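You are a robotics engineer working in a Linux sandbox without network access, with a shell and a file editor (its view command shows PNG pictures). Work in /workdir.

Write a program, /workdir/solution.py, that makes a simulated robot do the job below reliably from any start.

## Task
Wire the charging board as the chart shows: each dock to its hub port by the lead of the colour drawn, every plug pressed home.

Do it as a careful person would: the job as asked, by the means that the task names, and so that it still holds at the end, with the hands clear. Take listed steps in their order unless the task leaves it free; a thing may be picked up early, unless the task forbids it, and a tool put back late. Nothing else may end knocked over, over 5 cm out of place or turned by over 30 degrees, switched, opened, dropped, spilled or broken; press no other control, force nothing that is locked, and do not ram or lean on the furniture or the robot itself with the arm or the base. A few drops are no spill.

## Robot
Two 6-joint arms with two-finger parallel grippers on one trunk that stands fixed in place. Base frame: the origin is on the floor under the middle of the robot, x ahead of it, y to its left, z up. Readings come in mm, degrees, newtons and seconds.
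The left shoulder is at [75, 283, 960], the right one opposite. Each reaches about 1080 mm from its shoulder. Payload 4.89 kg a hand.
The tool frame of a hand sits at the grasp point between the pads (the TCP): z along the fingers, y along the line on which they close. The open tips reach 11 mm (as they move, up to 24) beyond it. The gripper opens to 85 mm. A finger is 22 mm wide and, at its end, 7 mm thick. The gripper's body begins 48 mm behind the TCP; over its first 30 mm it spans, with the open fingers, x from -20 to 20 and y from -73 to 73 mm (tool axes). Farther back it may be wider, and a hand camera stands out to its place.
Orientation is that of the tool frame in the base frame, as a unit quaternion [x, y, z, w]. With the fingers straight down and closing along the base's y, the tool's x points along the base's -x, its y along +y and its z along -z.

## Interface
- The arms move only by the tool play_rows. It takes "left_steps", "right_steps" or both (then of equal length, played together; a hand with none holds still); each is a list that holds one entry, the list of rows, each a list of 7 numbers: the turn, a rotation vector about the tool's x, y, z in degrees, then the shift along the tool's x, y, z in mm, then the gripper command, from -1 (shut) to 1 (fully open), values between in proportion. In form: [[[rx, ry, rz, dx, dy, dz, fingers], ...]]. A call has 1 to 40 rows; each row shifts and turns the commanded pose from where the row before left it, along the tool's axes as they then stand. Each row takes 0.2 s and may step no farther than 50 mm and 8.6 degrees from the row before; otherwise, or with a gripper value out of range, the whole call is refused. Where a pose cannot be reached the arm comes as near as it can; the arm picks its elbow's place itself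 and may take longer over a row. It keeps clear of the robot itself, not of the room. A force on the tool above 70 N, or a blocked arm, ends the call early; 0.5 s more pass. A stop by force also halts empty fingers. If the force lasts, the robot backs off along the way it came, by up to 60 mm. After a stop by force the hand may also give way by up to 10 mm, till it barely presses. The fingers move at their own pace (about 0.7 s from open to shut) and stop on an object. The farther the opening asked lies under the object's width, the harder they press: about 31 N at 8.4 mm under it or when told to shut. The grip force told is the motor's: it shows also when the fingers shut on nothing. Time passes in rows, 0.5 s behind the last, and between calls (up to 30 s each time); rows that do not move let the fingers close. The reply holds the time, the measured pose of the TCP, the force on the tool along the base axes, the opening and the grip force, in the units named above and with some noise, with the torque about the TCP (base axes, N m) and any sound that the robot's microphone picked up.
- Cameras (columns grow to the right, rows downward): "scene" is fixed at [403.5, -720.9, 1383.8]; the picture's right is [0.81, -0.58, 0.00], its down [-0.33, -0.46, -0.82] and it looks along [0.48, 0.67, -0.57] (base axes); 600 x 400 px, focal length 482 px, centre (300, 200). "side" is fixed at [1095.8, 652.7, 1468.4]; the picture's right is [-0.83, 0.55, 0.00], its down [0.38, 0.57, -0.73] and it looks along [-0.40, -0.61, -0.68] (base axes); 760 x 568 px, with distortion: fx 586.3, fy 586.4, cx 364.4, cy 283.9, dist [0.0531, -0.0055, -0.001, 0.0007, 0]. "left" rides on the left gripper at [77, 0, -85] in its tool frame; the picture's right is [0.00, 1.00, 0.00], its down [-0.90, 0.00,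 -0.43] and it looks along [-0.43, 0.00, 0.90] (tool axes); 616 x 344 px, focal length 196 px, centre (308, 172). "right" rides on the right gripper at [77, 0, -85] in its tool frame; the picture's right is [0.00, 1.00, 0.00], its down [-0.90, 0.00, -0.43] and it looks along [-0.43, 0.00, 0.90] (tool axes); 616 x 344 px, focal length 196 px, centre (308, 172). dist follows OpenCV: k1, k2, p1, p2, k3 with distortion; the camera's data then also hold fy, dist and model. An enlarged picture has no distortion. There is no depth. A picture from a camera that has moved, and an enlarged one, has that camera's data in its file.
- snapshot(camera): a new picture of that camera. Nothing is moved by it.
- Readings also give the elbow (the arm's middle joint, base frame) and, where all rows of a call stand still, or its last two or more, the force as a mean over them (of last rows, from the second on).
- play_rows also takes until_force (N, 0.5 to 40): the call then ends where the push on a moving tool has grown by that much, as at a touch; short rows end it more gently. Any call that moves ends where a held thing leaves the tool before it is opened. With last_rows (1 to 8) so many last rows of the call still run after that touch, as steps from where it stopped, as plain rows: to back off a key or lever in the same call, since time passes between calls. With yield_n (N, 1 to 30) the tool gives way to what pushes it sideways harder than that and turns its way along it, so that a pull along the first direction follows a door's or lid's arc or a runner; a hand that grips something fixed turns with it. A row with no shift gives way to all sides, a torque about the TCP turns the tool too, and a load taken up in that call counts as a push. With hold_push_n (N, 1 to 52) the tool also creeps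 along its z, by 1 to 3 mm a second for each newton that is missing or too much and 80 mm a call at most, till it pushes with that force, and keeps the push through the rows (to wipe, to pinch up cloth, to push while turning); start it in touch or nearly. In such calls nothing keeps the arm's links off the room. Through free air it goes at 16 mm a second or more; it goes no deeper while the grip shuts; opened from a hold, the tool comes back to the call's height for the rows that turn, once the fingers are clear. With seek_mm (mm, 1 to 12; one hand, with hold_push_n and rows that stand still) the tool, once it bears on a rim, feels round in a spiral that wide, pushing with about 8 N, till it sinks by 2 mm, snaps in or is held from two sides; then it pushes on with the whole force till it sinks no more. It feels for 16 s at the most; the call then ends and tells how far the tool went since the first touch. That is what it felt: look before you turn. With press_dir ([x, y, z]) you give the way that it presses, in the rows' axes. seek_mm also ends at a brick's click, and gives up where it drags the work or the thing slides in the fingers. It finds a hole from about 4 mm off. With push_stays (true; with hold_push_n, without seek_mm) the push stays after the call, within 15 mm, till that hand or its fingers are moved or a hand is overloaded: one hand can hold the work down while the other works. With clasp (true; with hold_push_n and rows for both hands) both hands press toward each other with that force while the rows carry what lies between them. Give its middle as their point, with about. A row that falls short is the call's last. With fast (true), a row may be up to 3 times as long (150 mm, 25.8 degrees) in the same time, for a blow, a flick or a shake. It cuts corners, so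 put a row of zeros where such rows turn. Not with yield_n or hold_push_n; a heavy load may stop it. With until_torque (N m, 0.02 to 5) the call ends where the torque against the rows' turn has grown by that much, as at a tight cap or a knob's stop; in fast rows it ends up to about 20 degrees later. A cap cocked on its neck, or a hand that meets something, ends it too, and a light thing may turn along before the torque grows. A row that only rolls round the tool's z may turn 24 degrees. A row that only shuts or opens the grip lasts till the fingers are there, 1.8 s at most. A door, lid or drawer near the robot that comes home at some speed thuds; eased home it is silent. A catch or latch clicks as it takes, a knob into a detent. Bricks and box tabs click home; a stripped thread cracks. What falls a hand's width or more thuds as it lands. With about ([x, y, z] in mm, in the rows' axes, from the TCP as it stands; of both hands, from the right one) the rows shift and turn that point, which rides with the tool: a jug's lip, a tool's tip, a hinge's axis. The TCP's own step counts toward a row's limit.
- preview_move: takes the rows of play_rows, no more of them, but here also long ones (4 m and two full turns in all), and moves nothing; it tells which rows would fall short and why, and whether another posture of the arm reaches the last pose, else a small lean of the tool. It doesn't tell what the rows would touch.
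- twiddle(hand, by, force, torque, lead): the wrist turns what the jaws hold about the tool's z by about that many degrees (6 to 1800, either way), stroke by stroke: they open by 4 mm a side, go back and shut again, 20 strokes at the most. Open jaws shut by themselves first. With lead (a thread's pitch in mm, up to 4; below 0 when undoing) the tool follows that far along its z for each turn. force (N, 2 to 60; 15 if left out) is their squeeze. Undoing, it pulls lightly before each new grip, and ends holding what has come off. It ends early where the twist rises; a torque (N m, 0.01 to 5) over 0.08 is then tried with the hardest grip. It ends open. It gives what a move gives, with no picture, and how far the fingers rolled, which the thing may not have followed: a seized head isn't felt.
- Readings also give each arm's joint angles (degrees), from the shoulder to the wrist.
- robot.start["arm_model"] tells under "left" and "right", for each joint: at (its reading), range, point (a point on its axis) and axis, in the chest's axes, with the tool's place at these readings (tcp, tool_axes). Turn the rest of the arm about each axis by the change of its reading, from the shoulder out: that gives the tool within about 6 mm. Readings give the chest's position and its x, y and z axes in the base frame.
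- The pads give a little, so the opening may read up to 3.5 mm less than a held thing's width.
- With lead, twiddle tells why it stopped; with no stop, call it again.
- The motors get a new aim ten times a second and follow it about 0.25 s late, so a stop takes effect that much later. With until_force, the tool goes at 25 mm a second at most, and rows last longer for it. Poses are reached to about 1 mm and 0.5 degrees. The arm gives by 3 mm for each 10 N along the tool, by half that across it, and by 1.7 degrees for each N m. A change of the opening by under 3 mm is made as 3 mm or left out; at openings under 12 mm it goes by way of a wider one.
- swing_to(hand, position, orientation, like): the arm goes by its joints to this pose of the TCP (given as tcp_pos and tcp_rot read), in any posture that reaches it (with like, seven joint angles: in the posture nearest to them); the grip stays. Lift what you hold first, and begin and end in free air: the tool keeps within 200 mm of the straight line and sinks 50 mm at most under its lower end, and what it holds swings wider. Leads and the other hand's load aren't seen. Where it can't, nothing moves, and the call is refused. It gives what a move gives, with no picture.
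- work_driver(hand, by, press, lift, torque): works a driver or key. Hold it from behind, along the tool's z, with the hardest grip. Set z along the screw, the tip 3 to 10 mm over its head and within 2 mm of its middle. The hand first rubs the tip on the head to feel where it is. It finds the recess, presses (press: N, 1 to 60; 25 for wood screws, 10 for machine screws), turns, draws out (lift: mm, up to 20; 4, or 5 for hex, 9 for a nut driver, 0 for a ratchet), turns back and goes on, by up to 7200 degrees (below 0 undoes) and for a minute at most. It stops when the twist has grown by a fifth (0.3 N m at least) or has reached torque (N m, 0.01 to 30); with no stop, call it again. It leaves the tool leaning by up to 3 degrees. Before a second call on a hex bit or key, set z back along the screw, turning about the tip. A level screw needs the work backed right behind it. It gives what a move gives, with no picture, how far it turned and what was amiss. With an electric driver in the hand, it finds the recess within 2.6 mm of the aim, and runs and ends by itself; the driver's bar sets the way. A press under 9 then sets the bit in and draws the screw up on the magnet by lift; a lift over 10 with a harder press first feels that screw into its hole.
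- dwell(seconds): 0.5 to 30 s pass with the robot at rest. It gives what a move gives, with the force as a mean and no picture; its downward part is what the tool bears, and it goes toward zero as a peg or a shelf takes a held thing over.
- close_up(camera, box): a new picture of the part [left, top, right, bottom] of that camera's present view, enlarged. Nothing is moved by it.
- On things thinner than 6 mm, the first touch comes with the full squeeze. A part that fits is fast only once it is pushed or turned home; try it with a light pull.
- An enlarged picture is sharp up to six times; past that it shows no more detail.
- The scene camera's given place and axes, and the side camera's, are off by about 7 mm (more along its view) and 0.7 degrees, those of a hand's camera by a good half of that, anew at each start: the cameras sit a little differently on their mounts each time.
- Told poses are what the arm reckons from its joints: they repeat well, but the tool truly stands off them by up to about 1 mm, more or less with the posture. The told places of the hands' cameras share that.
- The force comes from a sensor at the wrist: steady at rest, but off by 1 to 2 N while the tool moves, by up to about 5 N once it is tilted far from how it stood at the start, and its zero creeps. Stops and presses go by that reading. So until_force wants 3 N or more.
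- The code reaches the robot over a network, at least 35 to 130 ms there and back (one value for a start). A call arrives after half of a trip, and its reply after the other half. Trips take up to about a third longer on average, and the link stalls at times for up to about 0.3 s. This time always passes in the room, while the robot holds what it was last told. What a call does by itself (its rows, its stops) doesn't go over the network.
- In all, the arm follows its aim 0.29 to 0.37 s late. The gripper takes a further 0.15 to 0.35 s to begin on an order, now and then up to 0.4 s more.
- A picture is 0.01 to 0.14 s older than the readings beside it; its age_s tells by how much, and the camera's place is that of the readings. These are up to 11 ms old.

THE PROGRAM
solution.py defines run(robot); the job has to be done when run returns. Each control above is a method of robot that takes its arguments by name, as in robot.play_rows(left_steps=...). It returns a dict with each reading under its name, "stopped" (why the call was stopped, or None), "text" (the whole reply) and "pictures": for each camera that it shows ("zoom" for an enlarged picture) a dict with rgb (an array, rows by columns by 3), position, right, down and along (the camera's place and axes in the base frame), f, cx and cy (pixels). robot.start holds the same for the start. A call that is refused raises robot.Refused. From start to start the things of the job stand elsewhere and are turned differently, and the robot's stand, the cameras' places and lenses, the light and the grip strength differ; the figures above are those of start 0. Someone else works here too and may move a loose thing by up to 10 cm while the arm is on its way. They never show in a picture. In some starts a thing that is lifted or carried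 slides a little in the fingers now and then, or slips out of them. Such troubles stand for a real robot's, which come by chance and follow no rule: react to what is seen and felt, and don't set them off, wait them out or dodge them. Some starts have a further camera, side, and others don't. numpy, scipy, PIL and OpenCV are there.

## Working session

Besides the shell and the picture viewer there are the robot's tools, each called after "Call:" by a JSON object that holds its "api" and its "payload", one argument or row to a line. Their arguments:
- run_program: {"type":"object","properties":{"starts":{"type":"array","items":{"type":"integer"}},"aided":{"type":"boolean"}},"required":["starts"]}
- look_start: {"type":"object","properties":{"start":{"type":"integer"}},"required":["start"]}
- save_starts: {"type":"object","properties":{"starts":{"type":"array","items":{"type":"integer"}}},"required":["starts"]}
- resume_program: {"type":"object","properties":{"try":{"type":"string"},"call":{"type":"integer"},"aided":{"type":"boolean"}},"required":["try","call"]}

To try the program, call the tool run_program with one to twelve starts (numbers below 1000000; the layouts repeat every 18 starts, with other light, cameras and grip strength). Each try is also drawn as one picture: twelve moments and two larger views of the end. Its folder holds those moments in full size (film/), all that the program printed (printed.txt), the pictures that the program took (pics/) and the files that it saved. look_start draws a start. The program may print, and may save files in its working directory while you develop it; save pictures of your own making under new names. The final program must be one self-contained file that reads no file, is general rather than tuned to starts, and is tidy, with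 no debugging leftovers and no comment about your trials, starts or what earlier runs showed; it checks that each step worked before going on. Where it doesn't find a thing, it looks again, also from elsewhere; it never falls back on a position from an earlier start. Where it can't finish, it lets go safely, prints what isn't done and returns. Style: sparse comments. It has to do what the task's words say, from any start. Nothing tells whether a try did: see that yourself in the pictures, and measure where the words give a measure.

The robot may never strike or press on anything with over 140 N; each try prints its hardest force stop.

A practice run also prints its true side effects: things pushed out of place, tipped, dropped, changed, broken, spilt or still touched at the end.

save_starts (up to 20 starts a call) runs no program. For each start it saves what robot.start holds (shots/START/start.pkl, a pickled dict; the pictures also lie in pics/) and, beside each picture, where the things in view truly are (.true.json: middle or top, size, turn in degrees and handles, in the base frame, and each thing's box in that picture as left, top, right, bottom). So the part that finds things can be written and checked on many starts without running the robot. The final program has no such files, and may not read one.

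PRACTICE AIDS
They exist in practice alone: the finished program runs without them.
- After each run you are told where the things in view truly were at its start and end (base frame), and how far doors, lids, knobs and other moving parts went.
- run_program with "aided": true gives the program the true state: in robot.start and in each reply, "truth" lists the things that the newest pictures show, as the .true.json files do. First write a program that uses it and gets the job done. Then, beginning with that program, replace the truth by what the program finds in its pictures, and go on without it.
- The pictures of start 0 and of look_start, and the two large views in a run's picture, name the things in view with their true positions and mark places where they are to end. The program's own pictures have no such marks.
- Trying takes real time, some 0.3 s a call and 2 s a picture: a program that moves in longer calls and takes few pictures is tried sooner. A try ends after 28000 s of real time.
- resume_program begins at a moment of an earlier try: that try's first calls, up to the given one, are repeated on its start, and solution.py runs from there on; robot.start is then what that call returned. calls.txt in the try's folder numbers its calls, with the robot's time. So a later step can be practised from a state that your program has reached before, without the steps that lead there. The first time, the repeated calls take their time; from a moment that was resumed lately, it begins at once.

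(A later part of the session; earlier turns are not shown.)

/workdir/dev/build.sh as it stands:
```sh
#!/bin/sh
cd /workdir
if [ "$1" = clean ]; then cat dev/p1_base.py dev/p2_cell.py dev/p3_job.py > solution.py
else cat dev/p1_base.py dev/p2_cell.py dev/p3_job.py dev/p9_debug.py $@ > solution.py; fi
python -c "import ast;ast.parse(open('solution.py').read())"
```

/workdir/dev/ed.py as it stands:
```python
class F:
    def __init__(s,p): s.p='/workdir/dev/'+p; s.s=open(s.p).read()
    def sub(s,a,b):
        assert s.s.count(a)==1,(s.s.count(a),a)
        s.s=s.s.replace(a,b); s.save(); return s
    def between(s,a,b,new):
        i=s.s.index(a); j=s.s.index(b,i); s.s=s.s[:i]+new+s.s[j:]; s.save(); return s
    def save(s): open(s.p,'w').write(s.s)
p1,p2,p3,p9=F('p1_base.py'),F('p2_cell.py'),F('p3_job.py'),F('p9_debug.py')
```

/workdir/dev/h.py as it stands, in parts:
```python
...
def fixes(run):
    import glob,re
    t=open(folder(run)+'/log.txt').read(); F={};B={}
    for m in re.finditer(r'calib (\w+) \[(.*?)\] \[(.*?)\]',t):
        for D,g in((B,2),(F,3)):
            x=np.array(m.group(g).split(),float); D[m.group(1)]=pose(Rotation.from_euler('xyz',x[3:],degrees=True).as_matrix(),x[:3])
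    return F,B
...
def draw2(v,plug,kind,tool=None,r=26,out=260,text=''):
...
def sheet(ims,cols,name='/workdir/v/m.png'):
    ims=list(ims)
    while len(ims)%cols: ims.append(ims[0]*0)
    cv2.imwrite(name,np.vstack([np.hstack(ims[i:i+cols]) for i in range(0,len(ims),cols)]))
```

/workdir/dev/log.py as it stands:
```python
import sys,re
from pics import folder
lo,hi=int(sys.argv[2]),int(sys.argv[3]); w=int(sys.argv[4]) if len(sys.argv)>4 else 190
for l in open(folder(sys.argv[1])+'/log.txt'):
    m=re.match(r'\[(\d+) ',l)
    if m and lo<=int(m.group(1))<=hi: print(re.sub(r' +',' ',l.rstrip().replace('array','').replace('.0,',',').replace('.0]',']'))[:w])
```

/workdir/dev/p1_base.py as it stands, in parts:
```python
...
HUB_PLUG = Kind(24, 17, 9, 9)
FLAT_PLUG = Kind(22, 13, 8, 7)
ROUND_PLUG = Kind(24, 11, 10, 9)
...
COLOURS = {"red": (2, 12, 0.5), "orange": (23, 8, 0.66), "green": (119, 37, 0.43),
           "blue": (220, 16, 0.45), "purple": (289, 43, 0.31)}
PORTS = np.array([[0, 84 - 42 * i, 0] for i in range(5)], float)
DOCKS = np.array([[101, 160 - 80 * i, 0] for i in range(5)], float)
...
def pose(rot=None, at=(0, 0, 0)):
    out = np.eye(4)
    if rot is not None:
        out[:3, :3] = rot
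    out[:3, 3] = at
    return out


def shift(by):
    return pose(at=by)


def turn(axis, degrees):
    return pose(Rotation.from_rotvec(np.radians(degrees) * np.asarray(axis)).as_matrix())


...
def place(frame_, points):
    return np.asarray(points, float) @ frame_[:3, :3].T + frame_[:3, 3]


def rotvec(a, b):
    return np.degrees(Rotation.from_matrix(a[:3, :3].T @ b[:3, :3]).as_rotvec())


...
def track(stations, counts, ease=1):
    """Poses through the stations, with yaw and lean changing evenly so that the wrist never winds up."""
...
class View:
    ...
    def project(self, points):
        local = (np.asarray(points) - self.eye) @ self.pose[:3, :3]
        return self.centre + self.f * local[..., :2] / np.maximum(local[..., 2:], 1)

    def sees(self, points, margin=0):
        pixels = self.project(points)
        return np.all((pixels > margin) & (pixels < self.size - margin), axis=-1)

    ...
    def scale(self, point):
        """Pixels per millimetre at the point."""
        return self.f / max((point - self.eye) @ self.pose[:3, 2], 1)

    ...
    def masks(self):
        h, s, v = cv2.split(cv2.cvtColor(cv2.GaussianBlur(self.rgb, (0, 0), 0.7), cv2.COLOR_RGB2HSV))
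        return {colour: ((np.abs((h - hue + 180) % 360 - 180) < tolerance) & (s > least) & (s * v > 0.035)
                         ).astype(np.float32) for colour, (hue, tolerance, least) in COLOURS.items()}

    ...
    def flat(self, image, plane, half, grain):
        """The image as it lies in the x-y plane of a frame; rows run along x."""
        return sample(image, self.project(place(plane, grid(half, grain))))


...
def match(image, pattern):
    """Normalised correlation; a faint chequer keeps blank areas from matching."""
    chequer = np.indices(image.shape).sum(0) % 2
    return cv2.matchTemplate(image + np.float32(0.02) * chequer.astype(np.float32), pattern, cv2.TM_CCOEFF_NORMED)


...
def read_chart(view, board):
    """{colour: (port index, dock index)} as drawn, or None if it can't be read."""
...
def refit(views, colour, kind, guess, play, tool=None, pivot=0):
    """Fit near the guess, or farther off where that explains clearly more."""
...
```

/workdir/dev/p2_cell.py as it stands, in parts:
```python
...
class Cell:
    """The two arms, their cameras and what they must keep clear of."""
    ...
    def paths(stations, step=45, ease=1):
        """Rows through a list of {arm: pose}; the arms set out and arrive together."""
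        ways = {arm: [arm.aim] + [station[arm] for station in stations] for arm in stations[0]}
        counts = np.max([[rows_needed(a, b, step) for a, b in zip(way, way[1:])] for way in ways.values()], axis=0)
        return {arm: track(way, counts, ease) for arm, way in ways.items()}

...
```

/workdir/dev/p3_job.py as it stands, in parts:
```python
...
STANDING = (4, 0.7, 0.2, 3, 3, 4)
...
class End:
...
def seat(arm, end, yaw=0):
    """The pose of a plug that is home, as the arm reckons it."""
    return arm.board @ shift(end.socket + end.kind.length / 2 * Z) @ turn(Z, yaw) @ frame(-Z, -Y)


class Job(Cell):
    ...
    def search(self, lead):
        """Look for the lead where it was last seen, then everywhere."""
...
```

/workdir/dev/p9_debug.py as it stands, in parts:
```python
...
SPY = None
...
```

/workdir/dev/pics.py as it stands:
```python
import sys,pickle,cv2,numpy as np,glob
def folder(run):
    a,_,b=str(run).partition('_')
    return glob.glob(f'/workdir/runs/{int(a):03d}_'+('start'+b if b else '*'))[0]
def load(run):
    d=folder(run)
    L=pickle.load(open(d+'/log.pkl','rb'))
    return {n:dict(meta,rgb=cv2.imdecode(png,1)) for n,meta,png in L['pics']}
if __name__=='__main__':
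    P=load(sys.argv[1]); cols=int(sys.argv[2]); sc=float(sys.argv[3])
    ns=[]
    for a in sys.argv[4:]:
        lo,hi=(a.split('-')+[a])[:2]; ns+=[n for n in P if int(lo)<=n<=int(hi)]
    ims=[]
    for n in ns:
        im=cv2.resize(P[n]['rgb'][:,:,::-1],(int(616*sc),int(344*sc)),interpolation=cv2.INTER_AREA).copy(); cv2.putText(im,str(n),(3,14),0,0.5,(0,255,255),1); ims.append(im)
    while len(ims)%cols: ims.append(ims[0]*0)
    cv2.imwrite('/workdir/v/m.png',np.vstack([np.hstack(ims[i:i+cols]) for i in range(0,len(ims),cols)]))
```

View /workdir/v/m.png

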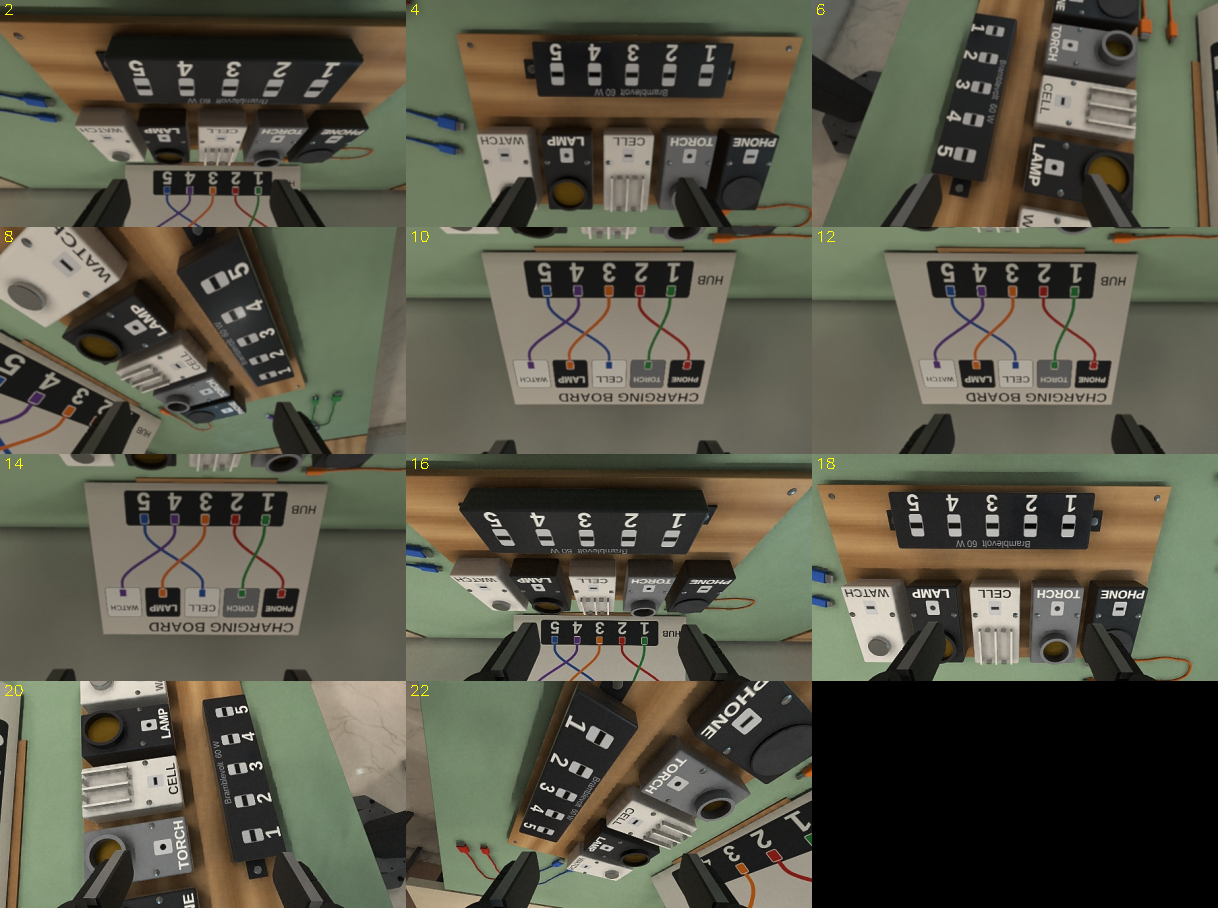

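```bash
cd /workdir && cat dev/h.py && cat > dev/t52.py <<'EOF'
exec(open('/workdir/dev/h.py').read())
import glob,pickle,re,os
out=[]
for d in sorted(glob.glob('/workdir/runs/0*')):
    if not os.path.exists(d+'/log.pkl'): continue
    txt=open(d+'/log.txt',errors='ignore').read() if os.path.exists(d+'/log.txt') else open(d+'/printed.txt',errors='ignore').read()
    m=re.search(r'\[(\d+) \d+s\] calib right \[([^\]]*)\] \[([^\]]*)\] \[([^\]]*)\]',txt)
    if not m: continue
    n=int(m[1]); b,f,g=[np.array([float(x) for x in m[i].split()]) for i in (2,3,4)]
    T=lambda s: pose(Rotation.from_euler('xyz',s[3:],degrees=True).as_matrix(),s[:3])
    L=pickle.load(open(d+'/log.pkl','rb'))
    for k,meta,png in L['pics']:
        if n<k<=n+6 and meta['along'][0]>0.45 and meta['along'][2]>-0.85 and meta['position'][0]<b[0]+20 and meta['position'][2]>b[2]+120:
            out.append((os.path.basename(d),k,dict(meta,rgb=cv2.imdecode(png,1)),T(b),T(f),g))
pickle.dump(out,open('/workdir/dev/charts.pkl','wb'))
print(len(out),len({o[0].split('_')[1] for o in out}))
for name,k,p,b,f,g in out:
    if read_chart(View(p,f,g),b) is None: print(name,k,'None')
EOF
python dev/t52.py
```

```text
import sys,pickle,time
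sys.path.insert(0,'/workdir/dev')
from pics import load,folder
exec(open('/workdir/dev/p1_base.py').read()+open('/workdir/dev/p2_cell.py').read()+open('/workdir/dev/p3_job.py').read())
np.set_printoptions(precision=2,suppress=True,linewidth=150)
def six(T): return np.concatenate([T[:3, 3], Rotation.from_matrix(T[:3, :3]).as_euler('xyz', degrees=True)])
def draw(v,plug,kind,r=30,out=400):
    c=v.project(plug[:3,3]); k=out/(2*r*v.scale(plug[:3,3]))
    M=np.array([[k,0,out/2-k*c[0]],[0,k,out/2-k*c[1]]])
    im=cv2.warpAffine((v.rgb*255).astype(np.uint8),M,(out,out),flags=cv2.INTER_CUBIC)
    pts,_=outline(v,plug,kind)
    for p in v.project(pts): cv2.circle(im,tuple(int(x) for x in np.round(M@[*p,1])),1,(255,255,0),-1)
    return im[:,:,::-1]
def fixes(run):
    import glob,re
    t=open(folder(run)+'/log.txt').read(); F={};B={}
    for m in re.finditer(r'calib (\w+) \[(.*?)\] \[(.*?)\]',t):
        for D,g in((B,2),(F,3)):
            x=np.array(m.group(g).split(),float); D[m.group(1)]=pose(Rotation.from_euler('xyz',x[3:],degrees=True).as_matrix(),x[:3])
    return F,B
def logged(run):
    import glob
    L=pickle.load(open(folder(run)+'/log.pkl','rb')); P=load(run)
    for f in L['fits']:
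        vs=[]
        for (n,T),g in zip(f['views'],f.get('gains',[1,1])):
            v=View(P[n],np.eye(4),g); v.pose=T; v.n=n; vs.append(v)
        f['views']=vs; f['kind']=Kind(*f['kind'])
    return L['fits']
def draw2(v,plug,kind,tool=None,r=26,out=260,text=''):
    c=v.project(plug[:3,3]); k=out/(2*r*v.scale(plug[:3,3]))
    M=np.array([[k,0,out/2-k*c[0]],[0,k,out/2-k*c[1]]])
    im=cv2.warpAffine((v.rgb**0.7*255).astype(np.uint8),M,(out,out),flags=cv2.INTER_CUBIC)
    pts,_=outline(v,plug,kind)
    keep=clear_of_fingers(pts,v.eye,tool,kind.width) if tool is not None and len(pts) else np.ones(len(pts),bool)
    for p,g in zip(v.project(pts),keep): cv2.circle(im,tuple(int(x) for x in np.round(M@[*p,1])),1 if g else 0,(255,255,0) if g else (0,255,255),-1)
    cv2.putText(im,text,(2,12),0,0.42,(255,255,255),1)
    return im[:,:,::-1]
def sheet(ims,cols,name='/workdir/v/m.png'):
    ims=list(ims)
    while len(ims)%cols: ims.append(ims[0]*0)
    cv2.imwrite(name,np.vstack([np.hstack(ims[i:i+cols]) for i in range(0,len(ims),cols)]))
96 42
020_start5 12 None
020_start8 12 None
020_start9 12 None
022_start11 12 None
022_start13 12 None
022_start8 12 None
023_start11 10 None
023_start11 14 None
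023_start13 12 None
023_start8 12 None
025_start24 12 None
025_start25 12 None
025_start28 12 None
025_start30 12 None
025_start32 12 None
025_start33 12 None
028_start33 12 None
029_start48 12 None
030_start34 12 None
030_start35 12 None
030_start44 12 None
030_start47 12 None
030_start49 12 None
030_start50 12 None
031_start108 12 None
031_start109 12 None
031_start110 12 None
031_start111 12 None
031_start112 12 None
031_start113 12 None
031_start114 12 None
031_start115 12 None
031_start117 12 None
031_start118 12 None
031_start119 12 None
031_start122 12 None
032_start116 12 None
032_start121 12 None
032_start123 12 None
032_start134 12 None
032_start137 10 None
032_start137 12 None
032_start137 14 None
032_start139 12 None
032_start140 12 None
032_start158 12 None
032_start176 12 None
032_start194 12 None
032_start212 12 None
032_start230 12 None
```

```bash
cd /workdir && python - <<'EOF'
exec(open('dev/ed.py').read())
p1.between('def read_chart(view, board):','# ---------------------------------------------------------------- plugs in pictures','''def read_chart(view, board):
    """{colour: (port index, dock index)} from the chart's two even rows of plug icons, or None."""
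    plane = board @ shift([380, 0, 90]) @ turn(Y, -60)
    icons = []
    for colour in COLOURS:
        drawn = (view.flat(view.masks[colour], plane, (200, 300), 1.0) > 0.5).astype(np.uint8)
        solid = cv2.morphologyEx(drawn, cv2.MORPH_OPEN, np.ones((7, 7), np.uint8))
        _, _, stats, centres = cv2.connectedComponentsWithStats(solid)
        icons.append(centres[1 + np.argsort(-stats[1:, 4])[:6]])
    rows = []
    for row in map(np.array, itertools.product(*icons)):
        gaps = np.diff(np.sort(row[:, 0]))
        if np.ptp(row[:, 1]) < 20 and max(gaps.max() / 1.25, 25) < gaps.min():
            rows.append((row[:, 1].mean(), tuple(np.argsort(np.argsort(-row[:, 0])).tolist())))
    if len(rows) != 2 or abs(rows[0][0] - rows[1][0]) < 60:
        return None
    return dict(zip(COLOURS, zip(min(rows)[1], max(rows)[1])))


''')
EOF
cat > dev/t53.py <<'EOF'
exec(open('/workdir/dev/h.py').read())
C=pickle.load(open('/workdir/dev/charts.pkl','rb'))
C=[c for c in C if c[1]!=12 or c[0].endswith(('137','start11')) and c[0][:3] in ('023','032')]
import collections
res=collections.Counter(); ims=[]; areas=[]
for name,k,p,b,f,g in C:
    v=View(p,f,g); r=read_chart(v,b); res[str(r)]+=1
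    if r is None: print(name,k)
    plane = b @ shift([380, 0, 90]) @ turn(Y, -60)
    a=[];cs=[]
    for colour in COLOURS:
        drawn = (v.flat(v.masks[colour], plane, (200, 300), 1.0) > 0.5).astype(np.uint8)
        d=cv2.distanceTransform(drawn,cv2.DIST_C,3)
        solid = cv2.morphologyEx(drawn, cv2.MORPH_OPEN, np.ones((7, 7), np.uint8))
        n,lab, stats, centres = cv2.connectedComponentsWithStats(solid)
        o=1+np.argsort(-stats[1:,4])
        a.append([int(stats[i,4]) for i in o]); cs.append(centres[o[:2]][np.argsort(centres[o[:2],1])])
    areas.append((min(x[1] for x in a if len(x)>1),max(len(x) for x in a),name,k,np.ptp(np.array(cs)[:,:,1],axis=0)))
    if name.endswith('137') and k==10 or name.endswith('108'):
        im=(v.flat(v.rgb,plane,(200,300),1.0)*255).astype(np.uint8); m=v.flat(v.clutter,plane,(200,300),1.0)>0.5
        im2=im.copy(); im2[m]=255; ims+=[im[:,:,::-1],im2[:,:,::-1]]
print(res)
for a in sorted(areas,key=lambda a:a[0])[:8]: print(a)
print('most',max(a[1] for a in areas), np.sort([a[4].max() for a in areas])[-6:])
sheet(ims,2)
EOF
python dev/t53.py
```

```text
023_start11 14Traceback (most recent call last):
  File "/workdir/dev/t53.py", line 18, in <module>
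    areas.append((min(x[1] for x in a if len(x)>1),max(len(x) for x in a),name,k,np.ptp(np.array(cs)[:,:,1],axis=0)))
                  ~~~^^^^^^^^^^^^^^^^^^^^^^^^^^^^^
ValueError: min() iterable argument is empty
```

View /workdir/v/m.png

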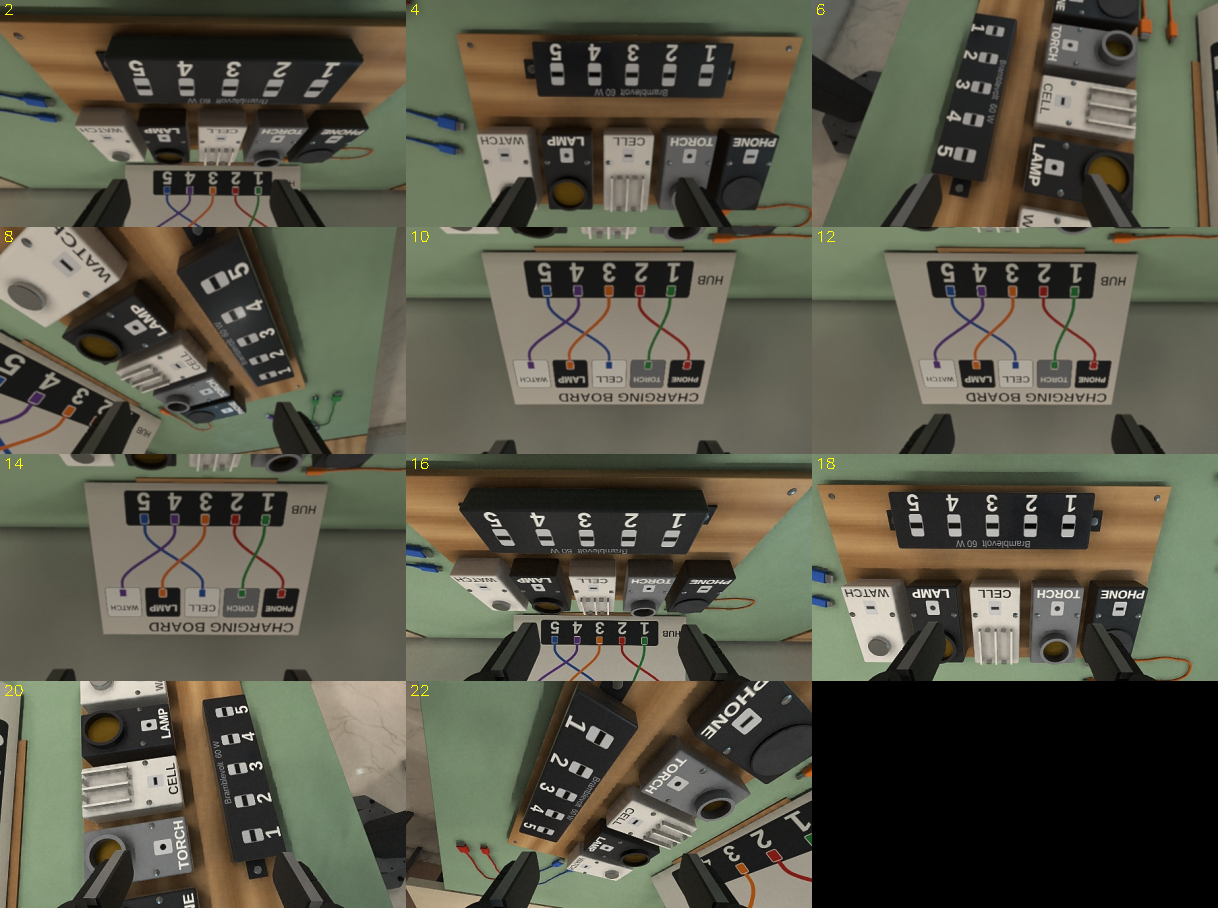

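```bash
cd /workdir && sed -i "s/^import collections/C=[c for c in C if not (c[0]=='023_start11' and c[1]==14)]\nimport collections/" dev/t53.py && python dev/t53.py
```

```text
Counter({"{'red': (1, 0), 'orange': (2, 3), 'green': (0, 1), 'blue': (4, 2), 'purple': (3, 4)}": 50})
(70, 3, '023_start11', 10, array([ 81.6 , 145.14]))
(70, 3, '023_start11', 12, array([ 83.96, 144.63]))
(70, 2, '025_start32', 10, array([0.87, 1.9 ]))
(72, 3, '031_start119', 10, array([ 81.36, 145.32]))
(77, 3, '022_start11', 10, array([ 81.95, 145.14]))
(77, 2, '030_start34', 10, array([1.04, 1.85]))
(78, 2, '031_start113', 10, array([0.87, 2.31]))
(79, 2, '030_start50', 10, array([0.08, 1.  ]))
most 4 [144.61 144.63 145.14 145.14 145.32 145.4 ]
```

View /workdir/v/m.png

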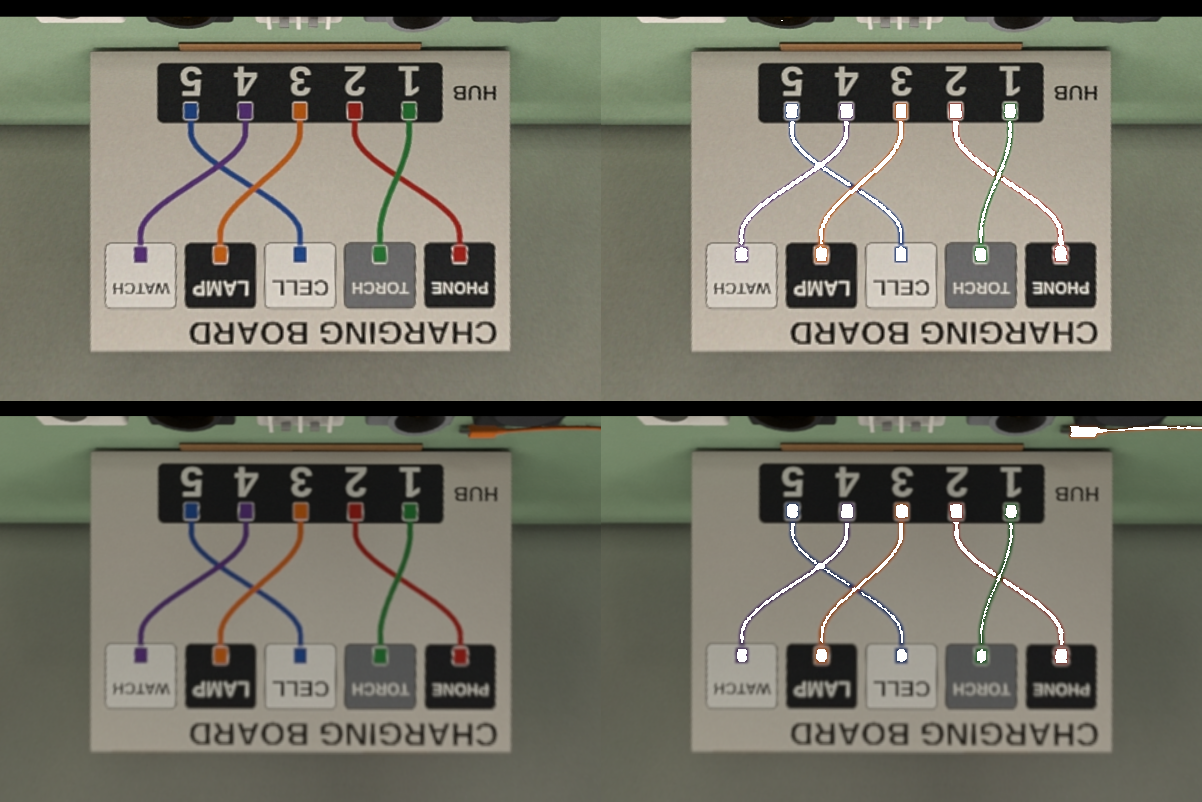

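```bash
cd /workdir && python - <<'EOF'
exec(open('dev/ed.py').read())
p1.between('def read_chart(view, board):','# ---------------------------------------------------------------- plugs in pictures','''def icon_rows(drawings, size):
    """(height, places from the left) of each even row with one icon of every colour."""
    icons = []
    for drawn in drawings:
        solid = cv2.morphologyEx((drawn > 0.5).astype(np.uint8), cv2.MORPH_OPEN, np.ones((size, size), np.uint8))
        _, _, stats, centres = cv2.connectedComponentsWithStats(solid)
        icons.append(centres[1 + np.argsort(-stats[1:, 4])[:6]])
    for row in map(np.array, itertools.product(*icons)):
        gaps = np.diff(np.sort(row[:, 0]))
        if np.ptp(row[:, 1]) < 20 and gaps.min() > max(0.8 * gaps.max(), 25):
            yield row[:, 1].mean(), np.argsort(np.argsort(-row[:, 0])).tolist()


def read_chart(view, board):
    """{colour: (port index, dock index)} as drawn, or None if it can't be read."""
    plane = board @ shift([380, 0, 90]) @ turn(Y, -60)
    drawings = [view.flat(mask, plane, (200, 300), 1) for mask in view.masks.values()]
    for size in (7, 6, 8):
        rows = sorted(icon_rows(drawings, size))
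        if len(rows) == 2 and rows[1][0] - rows[0][0] > 60:
            return dict(zip(COLOURS, zip(rows[0][1], rows[1][1])))
    return None


''')
EOF
python dev/t53.py | head -1
for r in 158 121 123; do echo "## $r"; python dev/log.py 32_$r 45 66 190 | grep -av "socket\|stance\|pick"; grep -a "proud blue" runs/032_start$r/log.txt; done
```

```text
Counter({"{'red': (1, 0), 'orange': (2, 3), 'green': (0, 1), 'blue': (4, 2), 'purple': (3, 4)}": 50})
## 158
[45 100s] fit 1 blue 13 moved [-0.03 -0.18 -1.1 -0. 0.16 0.03] score 0.92 cov 1.00
[45 100s] left open 13.3 35.3 grip [ 2.92 0.18 19.46] slant 35.1 over -2.6 fit 11
[45 100s] == plug_in left blue
[49 125s] fit 2 blue 13 moved [ 0.09 0.53 0.2 -0. 0.35 -0.09] score 0.20 cov 1.00 [716.34 88.68 816.58] tilt 0.3 []
[49 125s] left open 13.3 34.2 grip [ 2.92 0.18 19.46] slant 35.1 over -2.6 fit 00
[49 125s] fit 1 blue 13 moved [ 0.1 0.52 0.13 -0. -0.01 -0.06] score 0.91 cov 1.00
[49 125s] left open 13.3 34.2 grip [ 3.09 -0.34 19.47] slant 35.1 over -2.7 fit 11
[52 129s] push 11 True nudge [0.05 0.02 0. ] tool [706.2 88.5 818.3] err [1.28 1.34 0. ] F [-0.9, -0.6, 0.8] tip [-0.29 -0.1 -1.52]
[52 129s] == seek left blue
[53 143s] felt stopped in row 2 (left hand): it sank and bears again, or is held from two sides; the commanded pose is now the measured one
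[53 143s] sought 3 tip [ 1.64 0.45 -4.25]
[54 144s] ~ heard: snap
[54 144s] push 22 True nudge 0 tool [706.9 88.9 811.4] err [-0.2 -0.5 0. ] F [0.3, -0.6, 2.2] tip [ 1.38 -0.13 -8.17]
[56 147s] == plug_in right blue
[59 152s] fit 2 blue 17 moved [-0.85 0.12 0.72 -0.01 -2.14 -0.01] score 0.88 cov 1.00 [613.12 5.74 819.88] tilt 1.9 []
[59 152s] right open 16.9 34.8 grip [-4.57 -0.36 24.58] slant 37.2 over -3.1 fit 11
[62 157s] push 11 True nudge [-0.82 -0.38 0. ] tool [594.8 6.2 818.8] err [-0.56 -0.71 0. ] F [0.1, -0.5, -3.2] tip [-0.36 -0.16 -3.74]
[63 159s] ~ heard: snap
[63 159s] push 22 True nudge 0 tool [595. 6.5 813.6] err [-0.36 -0.41 0. ] F [0.8, -1.2, -1.1] tip [ 0.07 0.03 -8.82]
[249 626s]   proud blue [  0. -84.   0.] [0.27 0.49]
[251 628s]   proud blue [101.   0.   0.] [0.74 4.91]
## 121
[45 96s] fit 1 blue 13 moved [ 0.01 0.8 -0.26 -0. 0.11 -0.01] score 0.93 cov 0.98
[45 96s] left open 12.8 26.6 grip [ 5.34 -0.8 20.91] slant 35.3 over -5.2 fit 11
[45 96s] == plug_in left blue
[49 122s] fit 2 blue 13 moved [-0.05 -1.1 0.66 0. -1.03 0.12] score 0.68 cov 0.98 [764.33 39.56 818.98] tilt 1.1 []
[49 122s] left open 12.8 27.6 grip [ 5.86 0.3 20.49] slant 36.3 over -5.1 fit 11
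[52 126s] push 11 True nudge [-0.07 -0.07 -0. ] tool [756.4 39. 819.3] err [ 1.13 -0.4 0. ] F [0.2, 3.4, 0.5] tip [-0.03 -0.08 -3.17]
[53 128s] ~ heard: snap
[53 128s] push 22 True nudge 0 tool [756.6 39. 815.1] err [ 1.33 -0.4 0. ] F [1, 2.9, 0.9] tip [ 0.24 -0.09 -7.36]
[55 131s] == plug_in right blue
[58 136s] fit 2 blue 17 moved [-0.87 0.03 0.73 -0.01 -3.42 0.04] score 0.86 cov 0.96 [662.56 -44. 820.37] tilt 3.4 []
[58 136s] right open 16.6 27.0 grip [-4.74 0.16 24.22] slant 38.7 over -2.3 fit 11
[61 140s] push 11 True nudge [0.38 0.31 0. ] tool [645.8 -44.1 817.4] err [-1.31 0.13 0. ] F [1.9, -0.5, -2.4] tip [ 0.56 0.04 -4.23]
[62 142s] ~ heard: snap
[62 142s] push 22 True nudge 0 tool [645.8 -43.9 812.5] err [-1.31 0.33 0. ] F [1.9, 0.3, 0.6] tip [ 0.82 0.2 -9. ]
[239 560s]   proud blue [  0. -84.   0.] [0.63 0.26]
[241 562s]   proud blue [101.   0.   0.] None
[243 566s]   proud blue [101.   0.   0.] [1.13 3.95]
## 123
[45 102s] fit 1 orange 17 moved [ 0.01 -0.37 0.17 0.01 0.08 -0.16] score 0.81 cov 0.99
[45 102s] right open 17.2 35.1 grip [ 4.82 0.37 18.74] slant 35.0 over -4.1 fit 11
[45 102s] == plug_in left orange
[49 132s] fit 2 orange 11 moved [ 0.83 -0.99 -0.48 -0. -1.77 0.12] score 0.74 cov 0.98 [767.4 -86.82 817.79] tilt 1.9 []
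[49 132s] left open 10.8 34.8 grip [-3.73 0.6 26.78] slant 36.6 over -5.5 fit 11
[52 137s] push 11 True nudge [-0.04 0.26 0. ] tool [746.4 -90.1 819.8] err [0.34 1.44 0. ] F [-0.9, 0, 1] tip [-0.41 0.04 -4.43]
[53 139s] ~ heard: snap
[53 139s] push 22 True nudge 0 tool [747. -90.3 815.2] err [0.94 1.24 0. ] F [1.1, -0.1, 1.4] tip [ 0.27 -0.23 -9. ]
[55 142s] == plug_in right orange
[58 148s] fit 2 orange 17 moved [ 0.41 0.61 0.81 -0.01 -0.71 0.02] score 0.96 cov 1.00 [665. -11.42 819.84] tilt 0.1 []
[58 148s] right open 17.2 34.6 grip [ 5.72 -0.24 18.61] slant 35.7 over -4.5 fit 11
[61 152s] push 11 True nudge [-0.41 -0.17 -0. ] tool [658.6 -11. 819.3] err [1.32 0.59 0. ] F [0.1, 2.4, -0.9] tip [ 0.36 -0.03 -4.97]
[62 154s] ~ heard: snap
[62 154s] push 22 True nudge 0 tool [658.5 -10.8 814.9] err [1.22 0.79 0. ] F [0.2, 2.2, -0.1] tip [ 0.43 0.09 -9.34]
[240 605s]   proud blue [  0. -84.   0.] [-0.39  0.8 ]
[242 607s]   proud blue [101.   0.   0.] [-0.02  1.01]
```

```bash
cd /workdir && cat > dev/track.py <<'EOF'
"""python dev/track.py RUN colour dock|hub from : that plug in all later pictures"""
exec(open('/workdir/dev/h.py').read())
run,colour,which,lo=sys.argv[1:5]; lo=int(lo)
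F,B=fixes(run); P=load(run)
chart={'red': (1, 0), 'orange': (2, 3), 'green': (0, 1), 'blue': (4, 2), 'purple': (3, 4)}
end=End(HUB_PLUG,PORTS[chart[colour][0]]) if which=='hub' else End(ROUND_PLUG if colour in('orange','green') else FLAT_PLUG,DOCKS[chart[colour][1]])
import re
names={}
for l in open(folder(run)+'/calls.txt'):
    m=re.match(r'\s*(\d+)\D.*?(left|right)',l)
    if m: names[int(m[1])]=m[2]
ims=[]
class A: hold=None
for n in sorted(P):
    if n<lo or n not in names: continue
    a=A(); a.board=B[names[n]]; v=View(P[n],F[names[n]]); home=seat(a,end)
    if v.sees(home[:3,3],8) and v.scale(home[:3,3])>0.9:
        plug,score=refit([v],colour,end.kind,home,STANDING,None,end.kind.length/2)
        r=rotvec(home,plug)
        ims.append(draw2(v,home,end.kind,r=34,out=200,text='%d %s s%.2f t%.1f %.1f'%(n,names[n][0],score,r[2],r[1])))
sheet(ims,6)
EOF
head -3 runs/032_start121/calls.txt; sed -n 10,11p runs/032_start121/calls.txt; python dev/track.py 32_121 blue dock 54; grep -a "==" runs/032_start121/log.txt | tr '\n' ' '
```

```text
1 4.8 s play_rows
2 4.8 s close_up
3 8.5 s play_rows
10 24.1 s close_up
11 28.1 s play_rows
[22 53s] == pick_up  blue [34 73s] == take_hanging right blue [45 96s] == plug_in left blue [55 131s] == plug_in right blue [64 144s] == pick_up  orange [76 166s] == take_hanging left orange [87 190s] == plug_in right orange [97 228s] == plug_in left orange [106 241s] == pick_up  green [118 260s] == take_hanging left green [129 284s] == plug_in left green [139 324s] == plug_in right green [148 337s] == pick_up  red [160 360s] == take_hanging right red [171 383s] == plug_in left red [178 422s] == seek left red [182 434s] == plug_in right red [191 447s] == pick_up  purple [203 473s] == take_hanging left purple [214 497s] == plug_in right purple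 [224 538s] == plug_in left purple [233 550s] == inspect Traceback (most recent call last):
  File "/workdir/dev/track.py", line 21, in <module>
    sheet(ims,6)
    ~~~~~^^^^^^^
  File "<string>", line 42, in sheet
    return _nx.concatenate(arrs, 0, dtype=dtype, casting=casting)
           ~~~~~~~~~~~~~~~^^^^^^^^^^^^^^^^^^^^^^^^^^^^^^^^^^^^^^^
ValueError: need at least one array to concatenate
```

View /workdir/v/m.png

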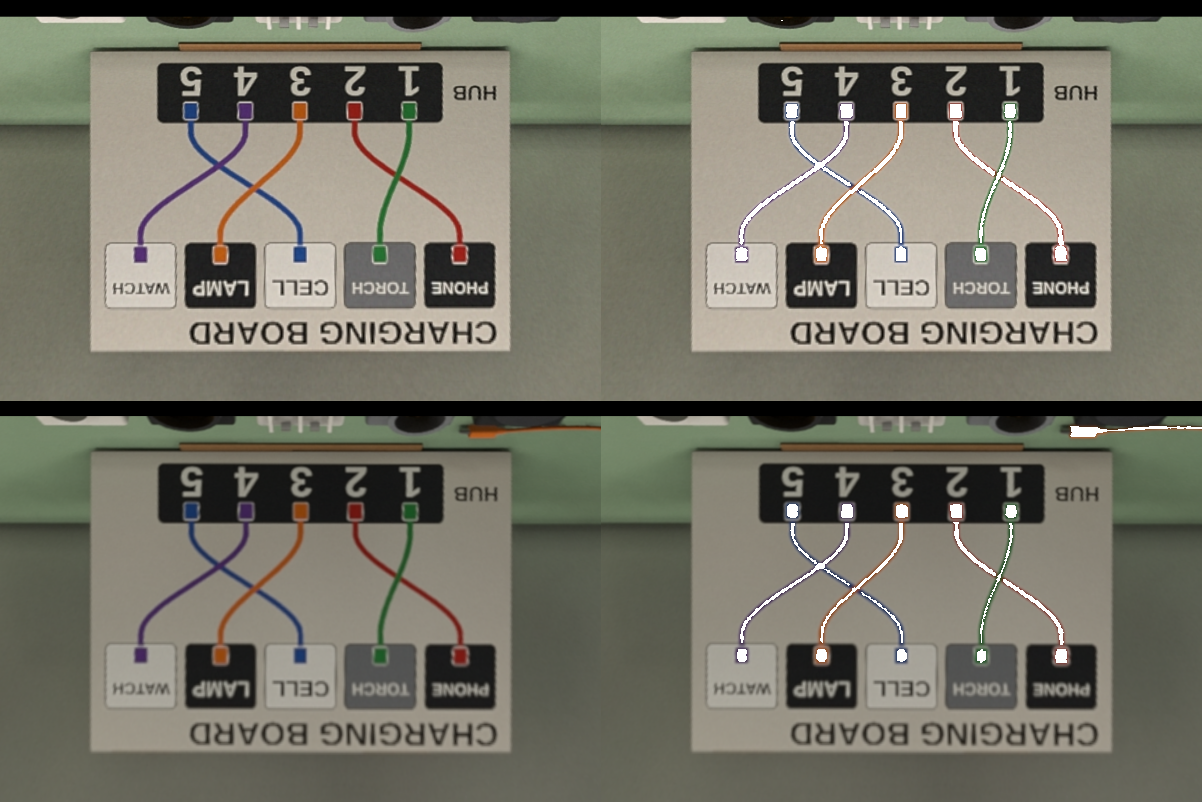

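```bash
cd /workdir && python - <<'EOF'
s=open('dev/track.py').read()
a=s.index('for l in open(folder'); b=s.index('ims=[]')
s=s[:a]+'''for n,p in P.items():
    w=np.array(p['position'])-150*np.array(p['along'])
    if w[2]<1500 and abs(p['position'][1])<700: names[n]='right' if w[1]<B['right'][1,3] else 'left'
'''+s[b:]
open('dev/track.py','w').write(s)
EOF
python dev/track.py 32_121 blue dock 54 && cp v/m.png v/a.png && python dev/track.py 32_158 blue dock 54 && python -c "
import cv2,numpy as np
cv2.imwrite('v/m.png',np.vstack([cv2.imread('v/a.png'),cv2.imread('v/m.png')]))"
```

```text
(no output)
```

View /workdir/v/m.png

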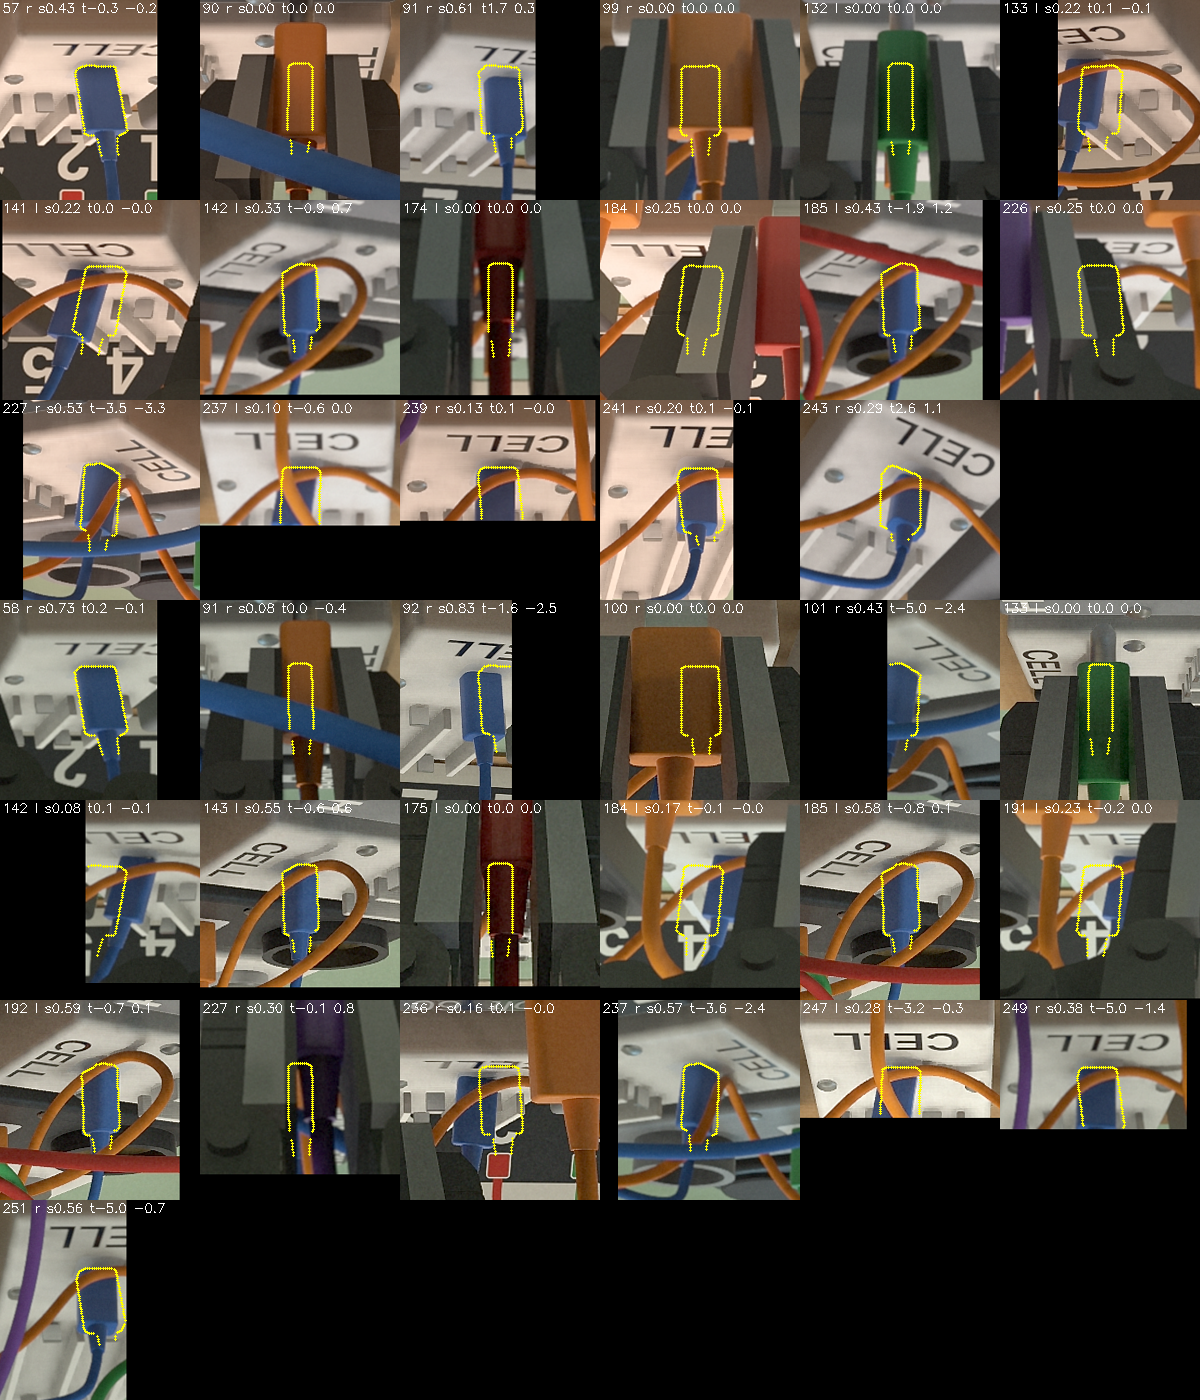

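```bash
cd /workdir && cat dev/x_film.py; cat dev/resume.py; cat > dev/x_film2.py <<'EOF'


# film: fixed camera close-ups during moves
_play = Cell.play
FILM_FROM, FILM_STEPS = 0, 2
def film(job, tag):
    cam = 'side' if FILM_SIDE else 'scene'
    v = View(job.robot.r.snapshot(camera=cam)['pictures'][cam]) if not hasattr(job, 'fv') else job.fv
    job.fv = v
    c = v.project(place(job.board, FILM_AT)); h = FILM_R * v.scale(place(job.board, FILM_AT))
    rgb = job.robot.r.close_up(camera=cam, box=[int(c[0] - 1.5 * h), int(c[1] - h), int(c[0] + 1.5 * h), int(c[1] + h)])['pictures']['zoom']['rgb']
    job.fn = getattr(job, 'fn', 0) + 1
    im = np.ascontiguousarray(rgb[:, :, ::-1]); cv2.putText(im, f'{job.fn} {tag}', (4, 22), 0, 0.7, (0, 255, 255), 2)
    cv2.imwrite(f'f{job.fn:03d}.png', im)
def play(s, paths, **o):
    n = min(map(len, paths.values()))
    near = any(norm(place(inv(s.board), t[:3, 3]) - FILM_AT) < 220 for p in paths.values() for t in p)
    if not near or 'seek_mm' in o or o.get('until_force', 15) != 15 or n <= FILM_ROWS:
        r = _play(s, paths, **o)
        if near: film(s, f'c{SPY.n}')
        return r
    for i in range(0, n, FILM_ROWS):
        if _play(s, {a: p[i:i + FILM_ROWS] for a, p in paths.items()}, **o): return True
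        film(s, f'c{SPY.n} r{i}/{n}')
    return False
Cell.play = play
_step = Job.step
def step(s, lead):
    s.steps = getattr(s, 'steps', 0) + 1
    if s.steps > FILM_STEPS: raise SystemExit
    _step(s, lead)
Job.step = step
FILM_AT, FILM_R, FILM_ROWS, FILM_SIDE = np.array([70, -70, 70.]), 130, 4, False
EOF

```

```text
def _wide(r, s, arm):
    s.robot.snapshot(camera=s.other(arm).name)
wrap(Job, 'sight_in', after=_wide)
wrap(Job, 'plug_in', after=_wide)
wrap(Job, 'go_abreast', after=lambda r, s: s.robot.close_up(camera='scene', box=[100, 0, 500, 267]))
"""python dev/resume.py RUN CALL [extra.py] : build solution.py that goes on from the saved state"""
import sys,pickle,glob,base64,subprocess
from pics import folder
run,call=sys.argv[1],int(sys.argv[2])
L=pickle.load(open(folder(run)+'/log.pkl','rb'))
code=f'''
import base64
STATE = pickle.loads(base64.b64decode({base64.b64encode(L["states"][call])!r}))
def _run(robot):
    robot.n = {call}
    job = load_state(robot, STATE)
    try:
        for arm in job.arms:
            if arm.hold: job.wire(arm.hold.lead)
        job.wire_all()
    except (Setback, robot.Refused) as trouble:
        print(trouble)
    job.finish()
'''
open('/workdir/dev/_resume.py','w').write(code)
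subprocess.run(['/workdir/dev/build.sh','dev/_resume.py',*sys.argv[3:]])
```

```bash
cd /workdir && ls runs/032_start121/pics | head -5; python - <<'EOF'
s=open('dev/x_film2.py').read()
s=s.replace("raise SystemExit","raise RuntimeError('film ends')")
s=s.replace("    cv2.imwrite(f'f{job.fn:03d}.png', im)\n","""    cv2.imwrite(f'f{job.fn:03d}.png', im)
    im = np.ascontiguousarray(job.robot.r.snapshot(camera=FILM_HAND)['pictures'][FILM_HAND]['rgb'][::-1, ::-1, ::-1]); cv2.putText(im, f'{job.fn} {tag}', (4, 22), 0, 0.7, (0, 255, 255), 2)
    cv2.imwrite(f'g{job.fn:03d}.png', im)
""")
s+="FILM_HAND = 'left'\n"
open('dev/x_film2.py','w').write(s)
EOF
python dev/resume.py 32_121 87 dev/x_film2.py
```

```text
000_left.json
000_left.png
000_right.json
000_right.png
000_scene.json
```

Call:
{"api": "resume_program", "payload": {
  "try": "032_start121",
  "call": 87
}}

```text
start 121: the program ran to its end; ended at 254 s after 87 calls; force stops 0; side effects: none; picture: runs/033_start121/film.png
truly, at the start (base frame, mm): red lead middle [601.0, -284.0, 742.0]; red plug middle [555.0, -199.0, 744.0], turned 16.0 degrees; red plug middle [595.0, -187.0, 744.0], turned 16.0 degrees; green lead middle [599.0, 447.0, 742.0]; green plug middle [605.0, 349.0, 744.0], turned -164.0 degrees; green plug middle [646.0, 360.0, 746.0], turned -164.0 degrees; blue lead middle [694.0, -294.0, 742.0]; blue plug middle [687.0, -197.0, 744.0], turned -9.0 degrees; blue plug middle [729.0, -204.0, 744.0], turned -9.0 degrees; orange lead middle [832.0, 437.0, 742.0]; orange plug middle [781.0, 353.0, 744.0], turned 161.0 degrees; orange plug middle [821.0, 340.0, 745.0], turned 161.0 degrees; purple lead middle [656.0, 338.0, 743.0]; purple plug middle [605.0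, 267.0, 744.0], turned -147.0 degrees; purple plug middle [640.0, 290.0, 744.0], turned -147.0 degrees
truly, at the end (base frame, mm): red lead middle [601.0, -284.0, 742.0]; red plug middle [555.0, -199.0, 744.0], turned 16.0 degrees; red plug middle [595.0, -187.0, 744.0], turned 16.0 degrees; green lead middle [599.0, 447.0, 742.0]; green plug middle [605.0, 349.0, 744.0], turned -164.0 degrees; green plug middle [646.0, 360.0, 746.0], turned -164.0 degrees; blue lead middle [749.0, -43.0, 838.0]; blue plug middle [665.0, -44.0, 796.0], turned 90.0 degrees; blue plug middle [765.0, 40.0, 796.0], turned -90.0 degrees; orange lead middle [736.0, 34.0, 822.0]; orange plug middle [664.0, 40.0, 796.0], turned 91.0 degrees; orange plug middle [765.0, -40.0, 796.0], turned 0.0 degrees; purple lead middle [656.0, 338.0, 743.0]; purple plug middle [605.0, 267.0, 744.0], turned -147.0 degrees; purple plug middle [640.0, 290.0, 744.0], turned -147.0 degrees
        lead.setbacks // PATIENCE,
    if s.steps > FILM_STEPS: raise RuntimeError('film ends')
RuntimeError: film ends
[119 253s] END pics 5 cpu 3
```

```bash
cd /workdir && cat > dev/film.py <<'EOF'
"""python dev/film.py RUN prefix cols scale lo hi [step]"""
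import sys,glob,cv2,numpy as np
from pics import folder
run,pre,cols,scale,lo,hi=sys.argv[1],sys.argv[2],int(sys.argv[3]),float(sys.argv[4]),int(sys.argv[5]),int(sys.argv[6])
step=int(sys.argv[7]) if len(sys.argv)>7 else 1
fs=sorted(glob.glob(folder(run)+f'/{pre}[0-9][0-9][0-9].png')); print(len(fs))
ims=[cv2.imread(f) for f in fs[lo-1:hi:step]]
h,w=ims[0].shape[:2]; ims=[cv2.resize(i,(int(w*scale),int(h*scale)),interpolation=cv2.INTER_AREA) for i in ims]
while len(ims)%cols: ims.append(ims[0]*0)
cv2.imwrite('/workdir/v/m.png',np.vstack([np.hstack(ims[i:i+cols]) for i in range(0,len(ims),cols)]))
EOF
python dev/film.py 33 f 4 0.55 3 26
```

```text
27
```

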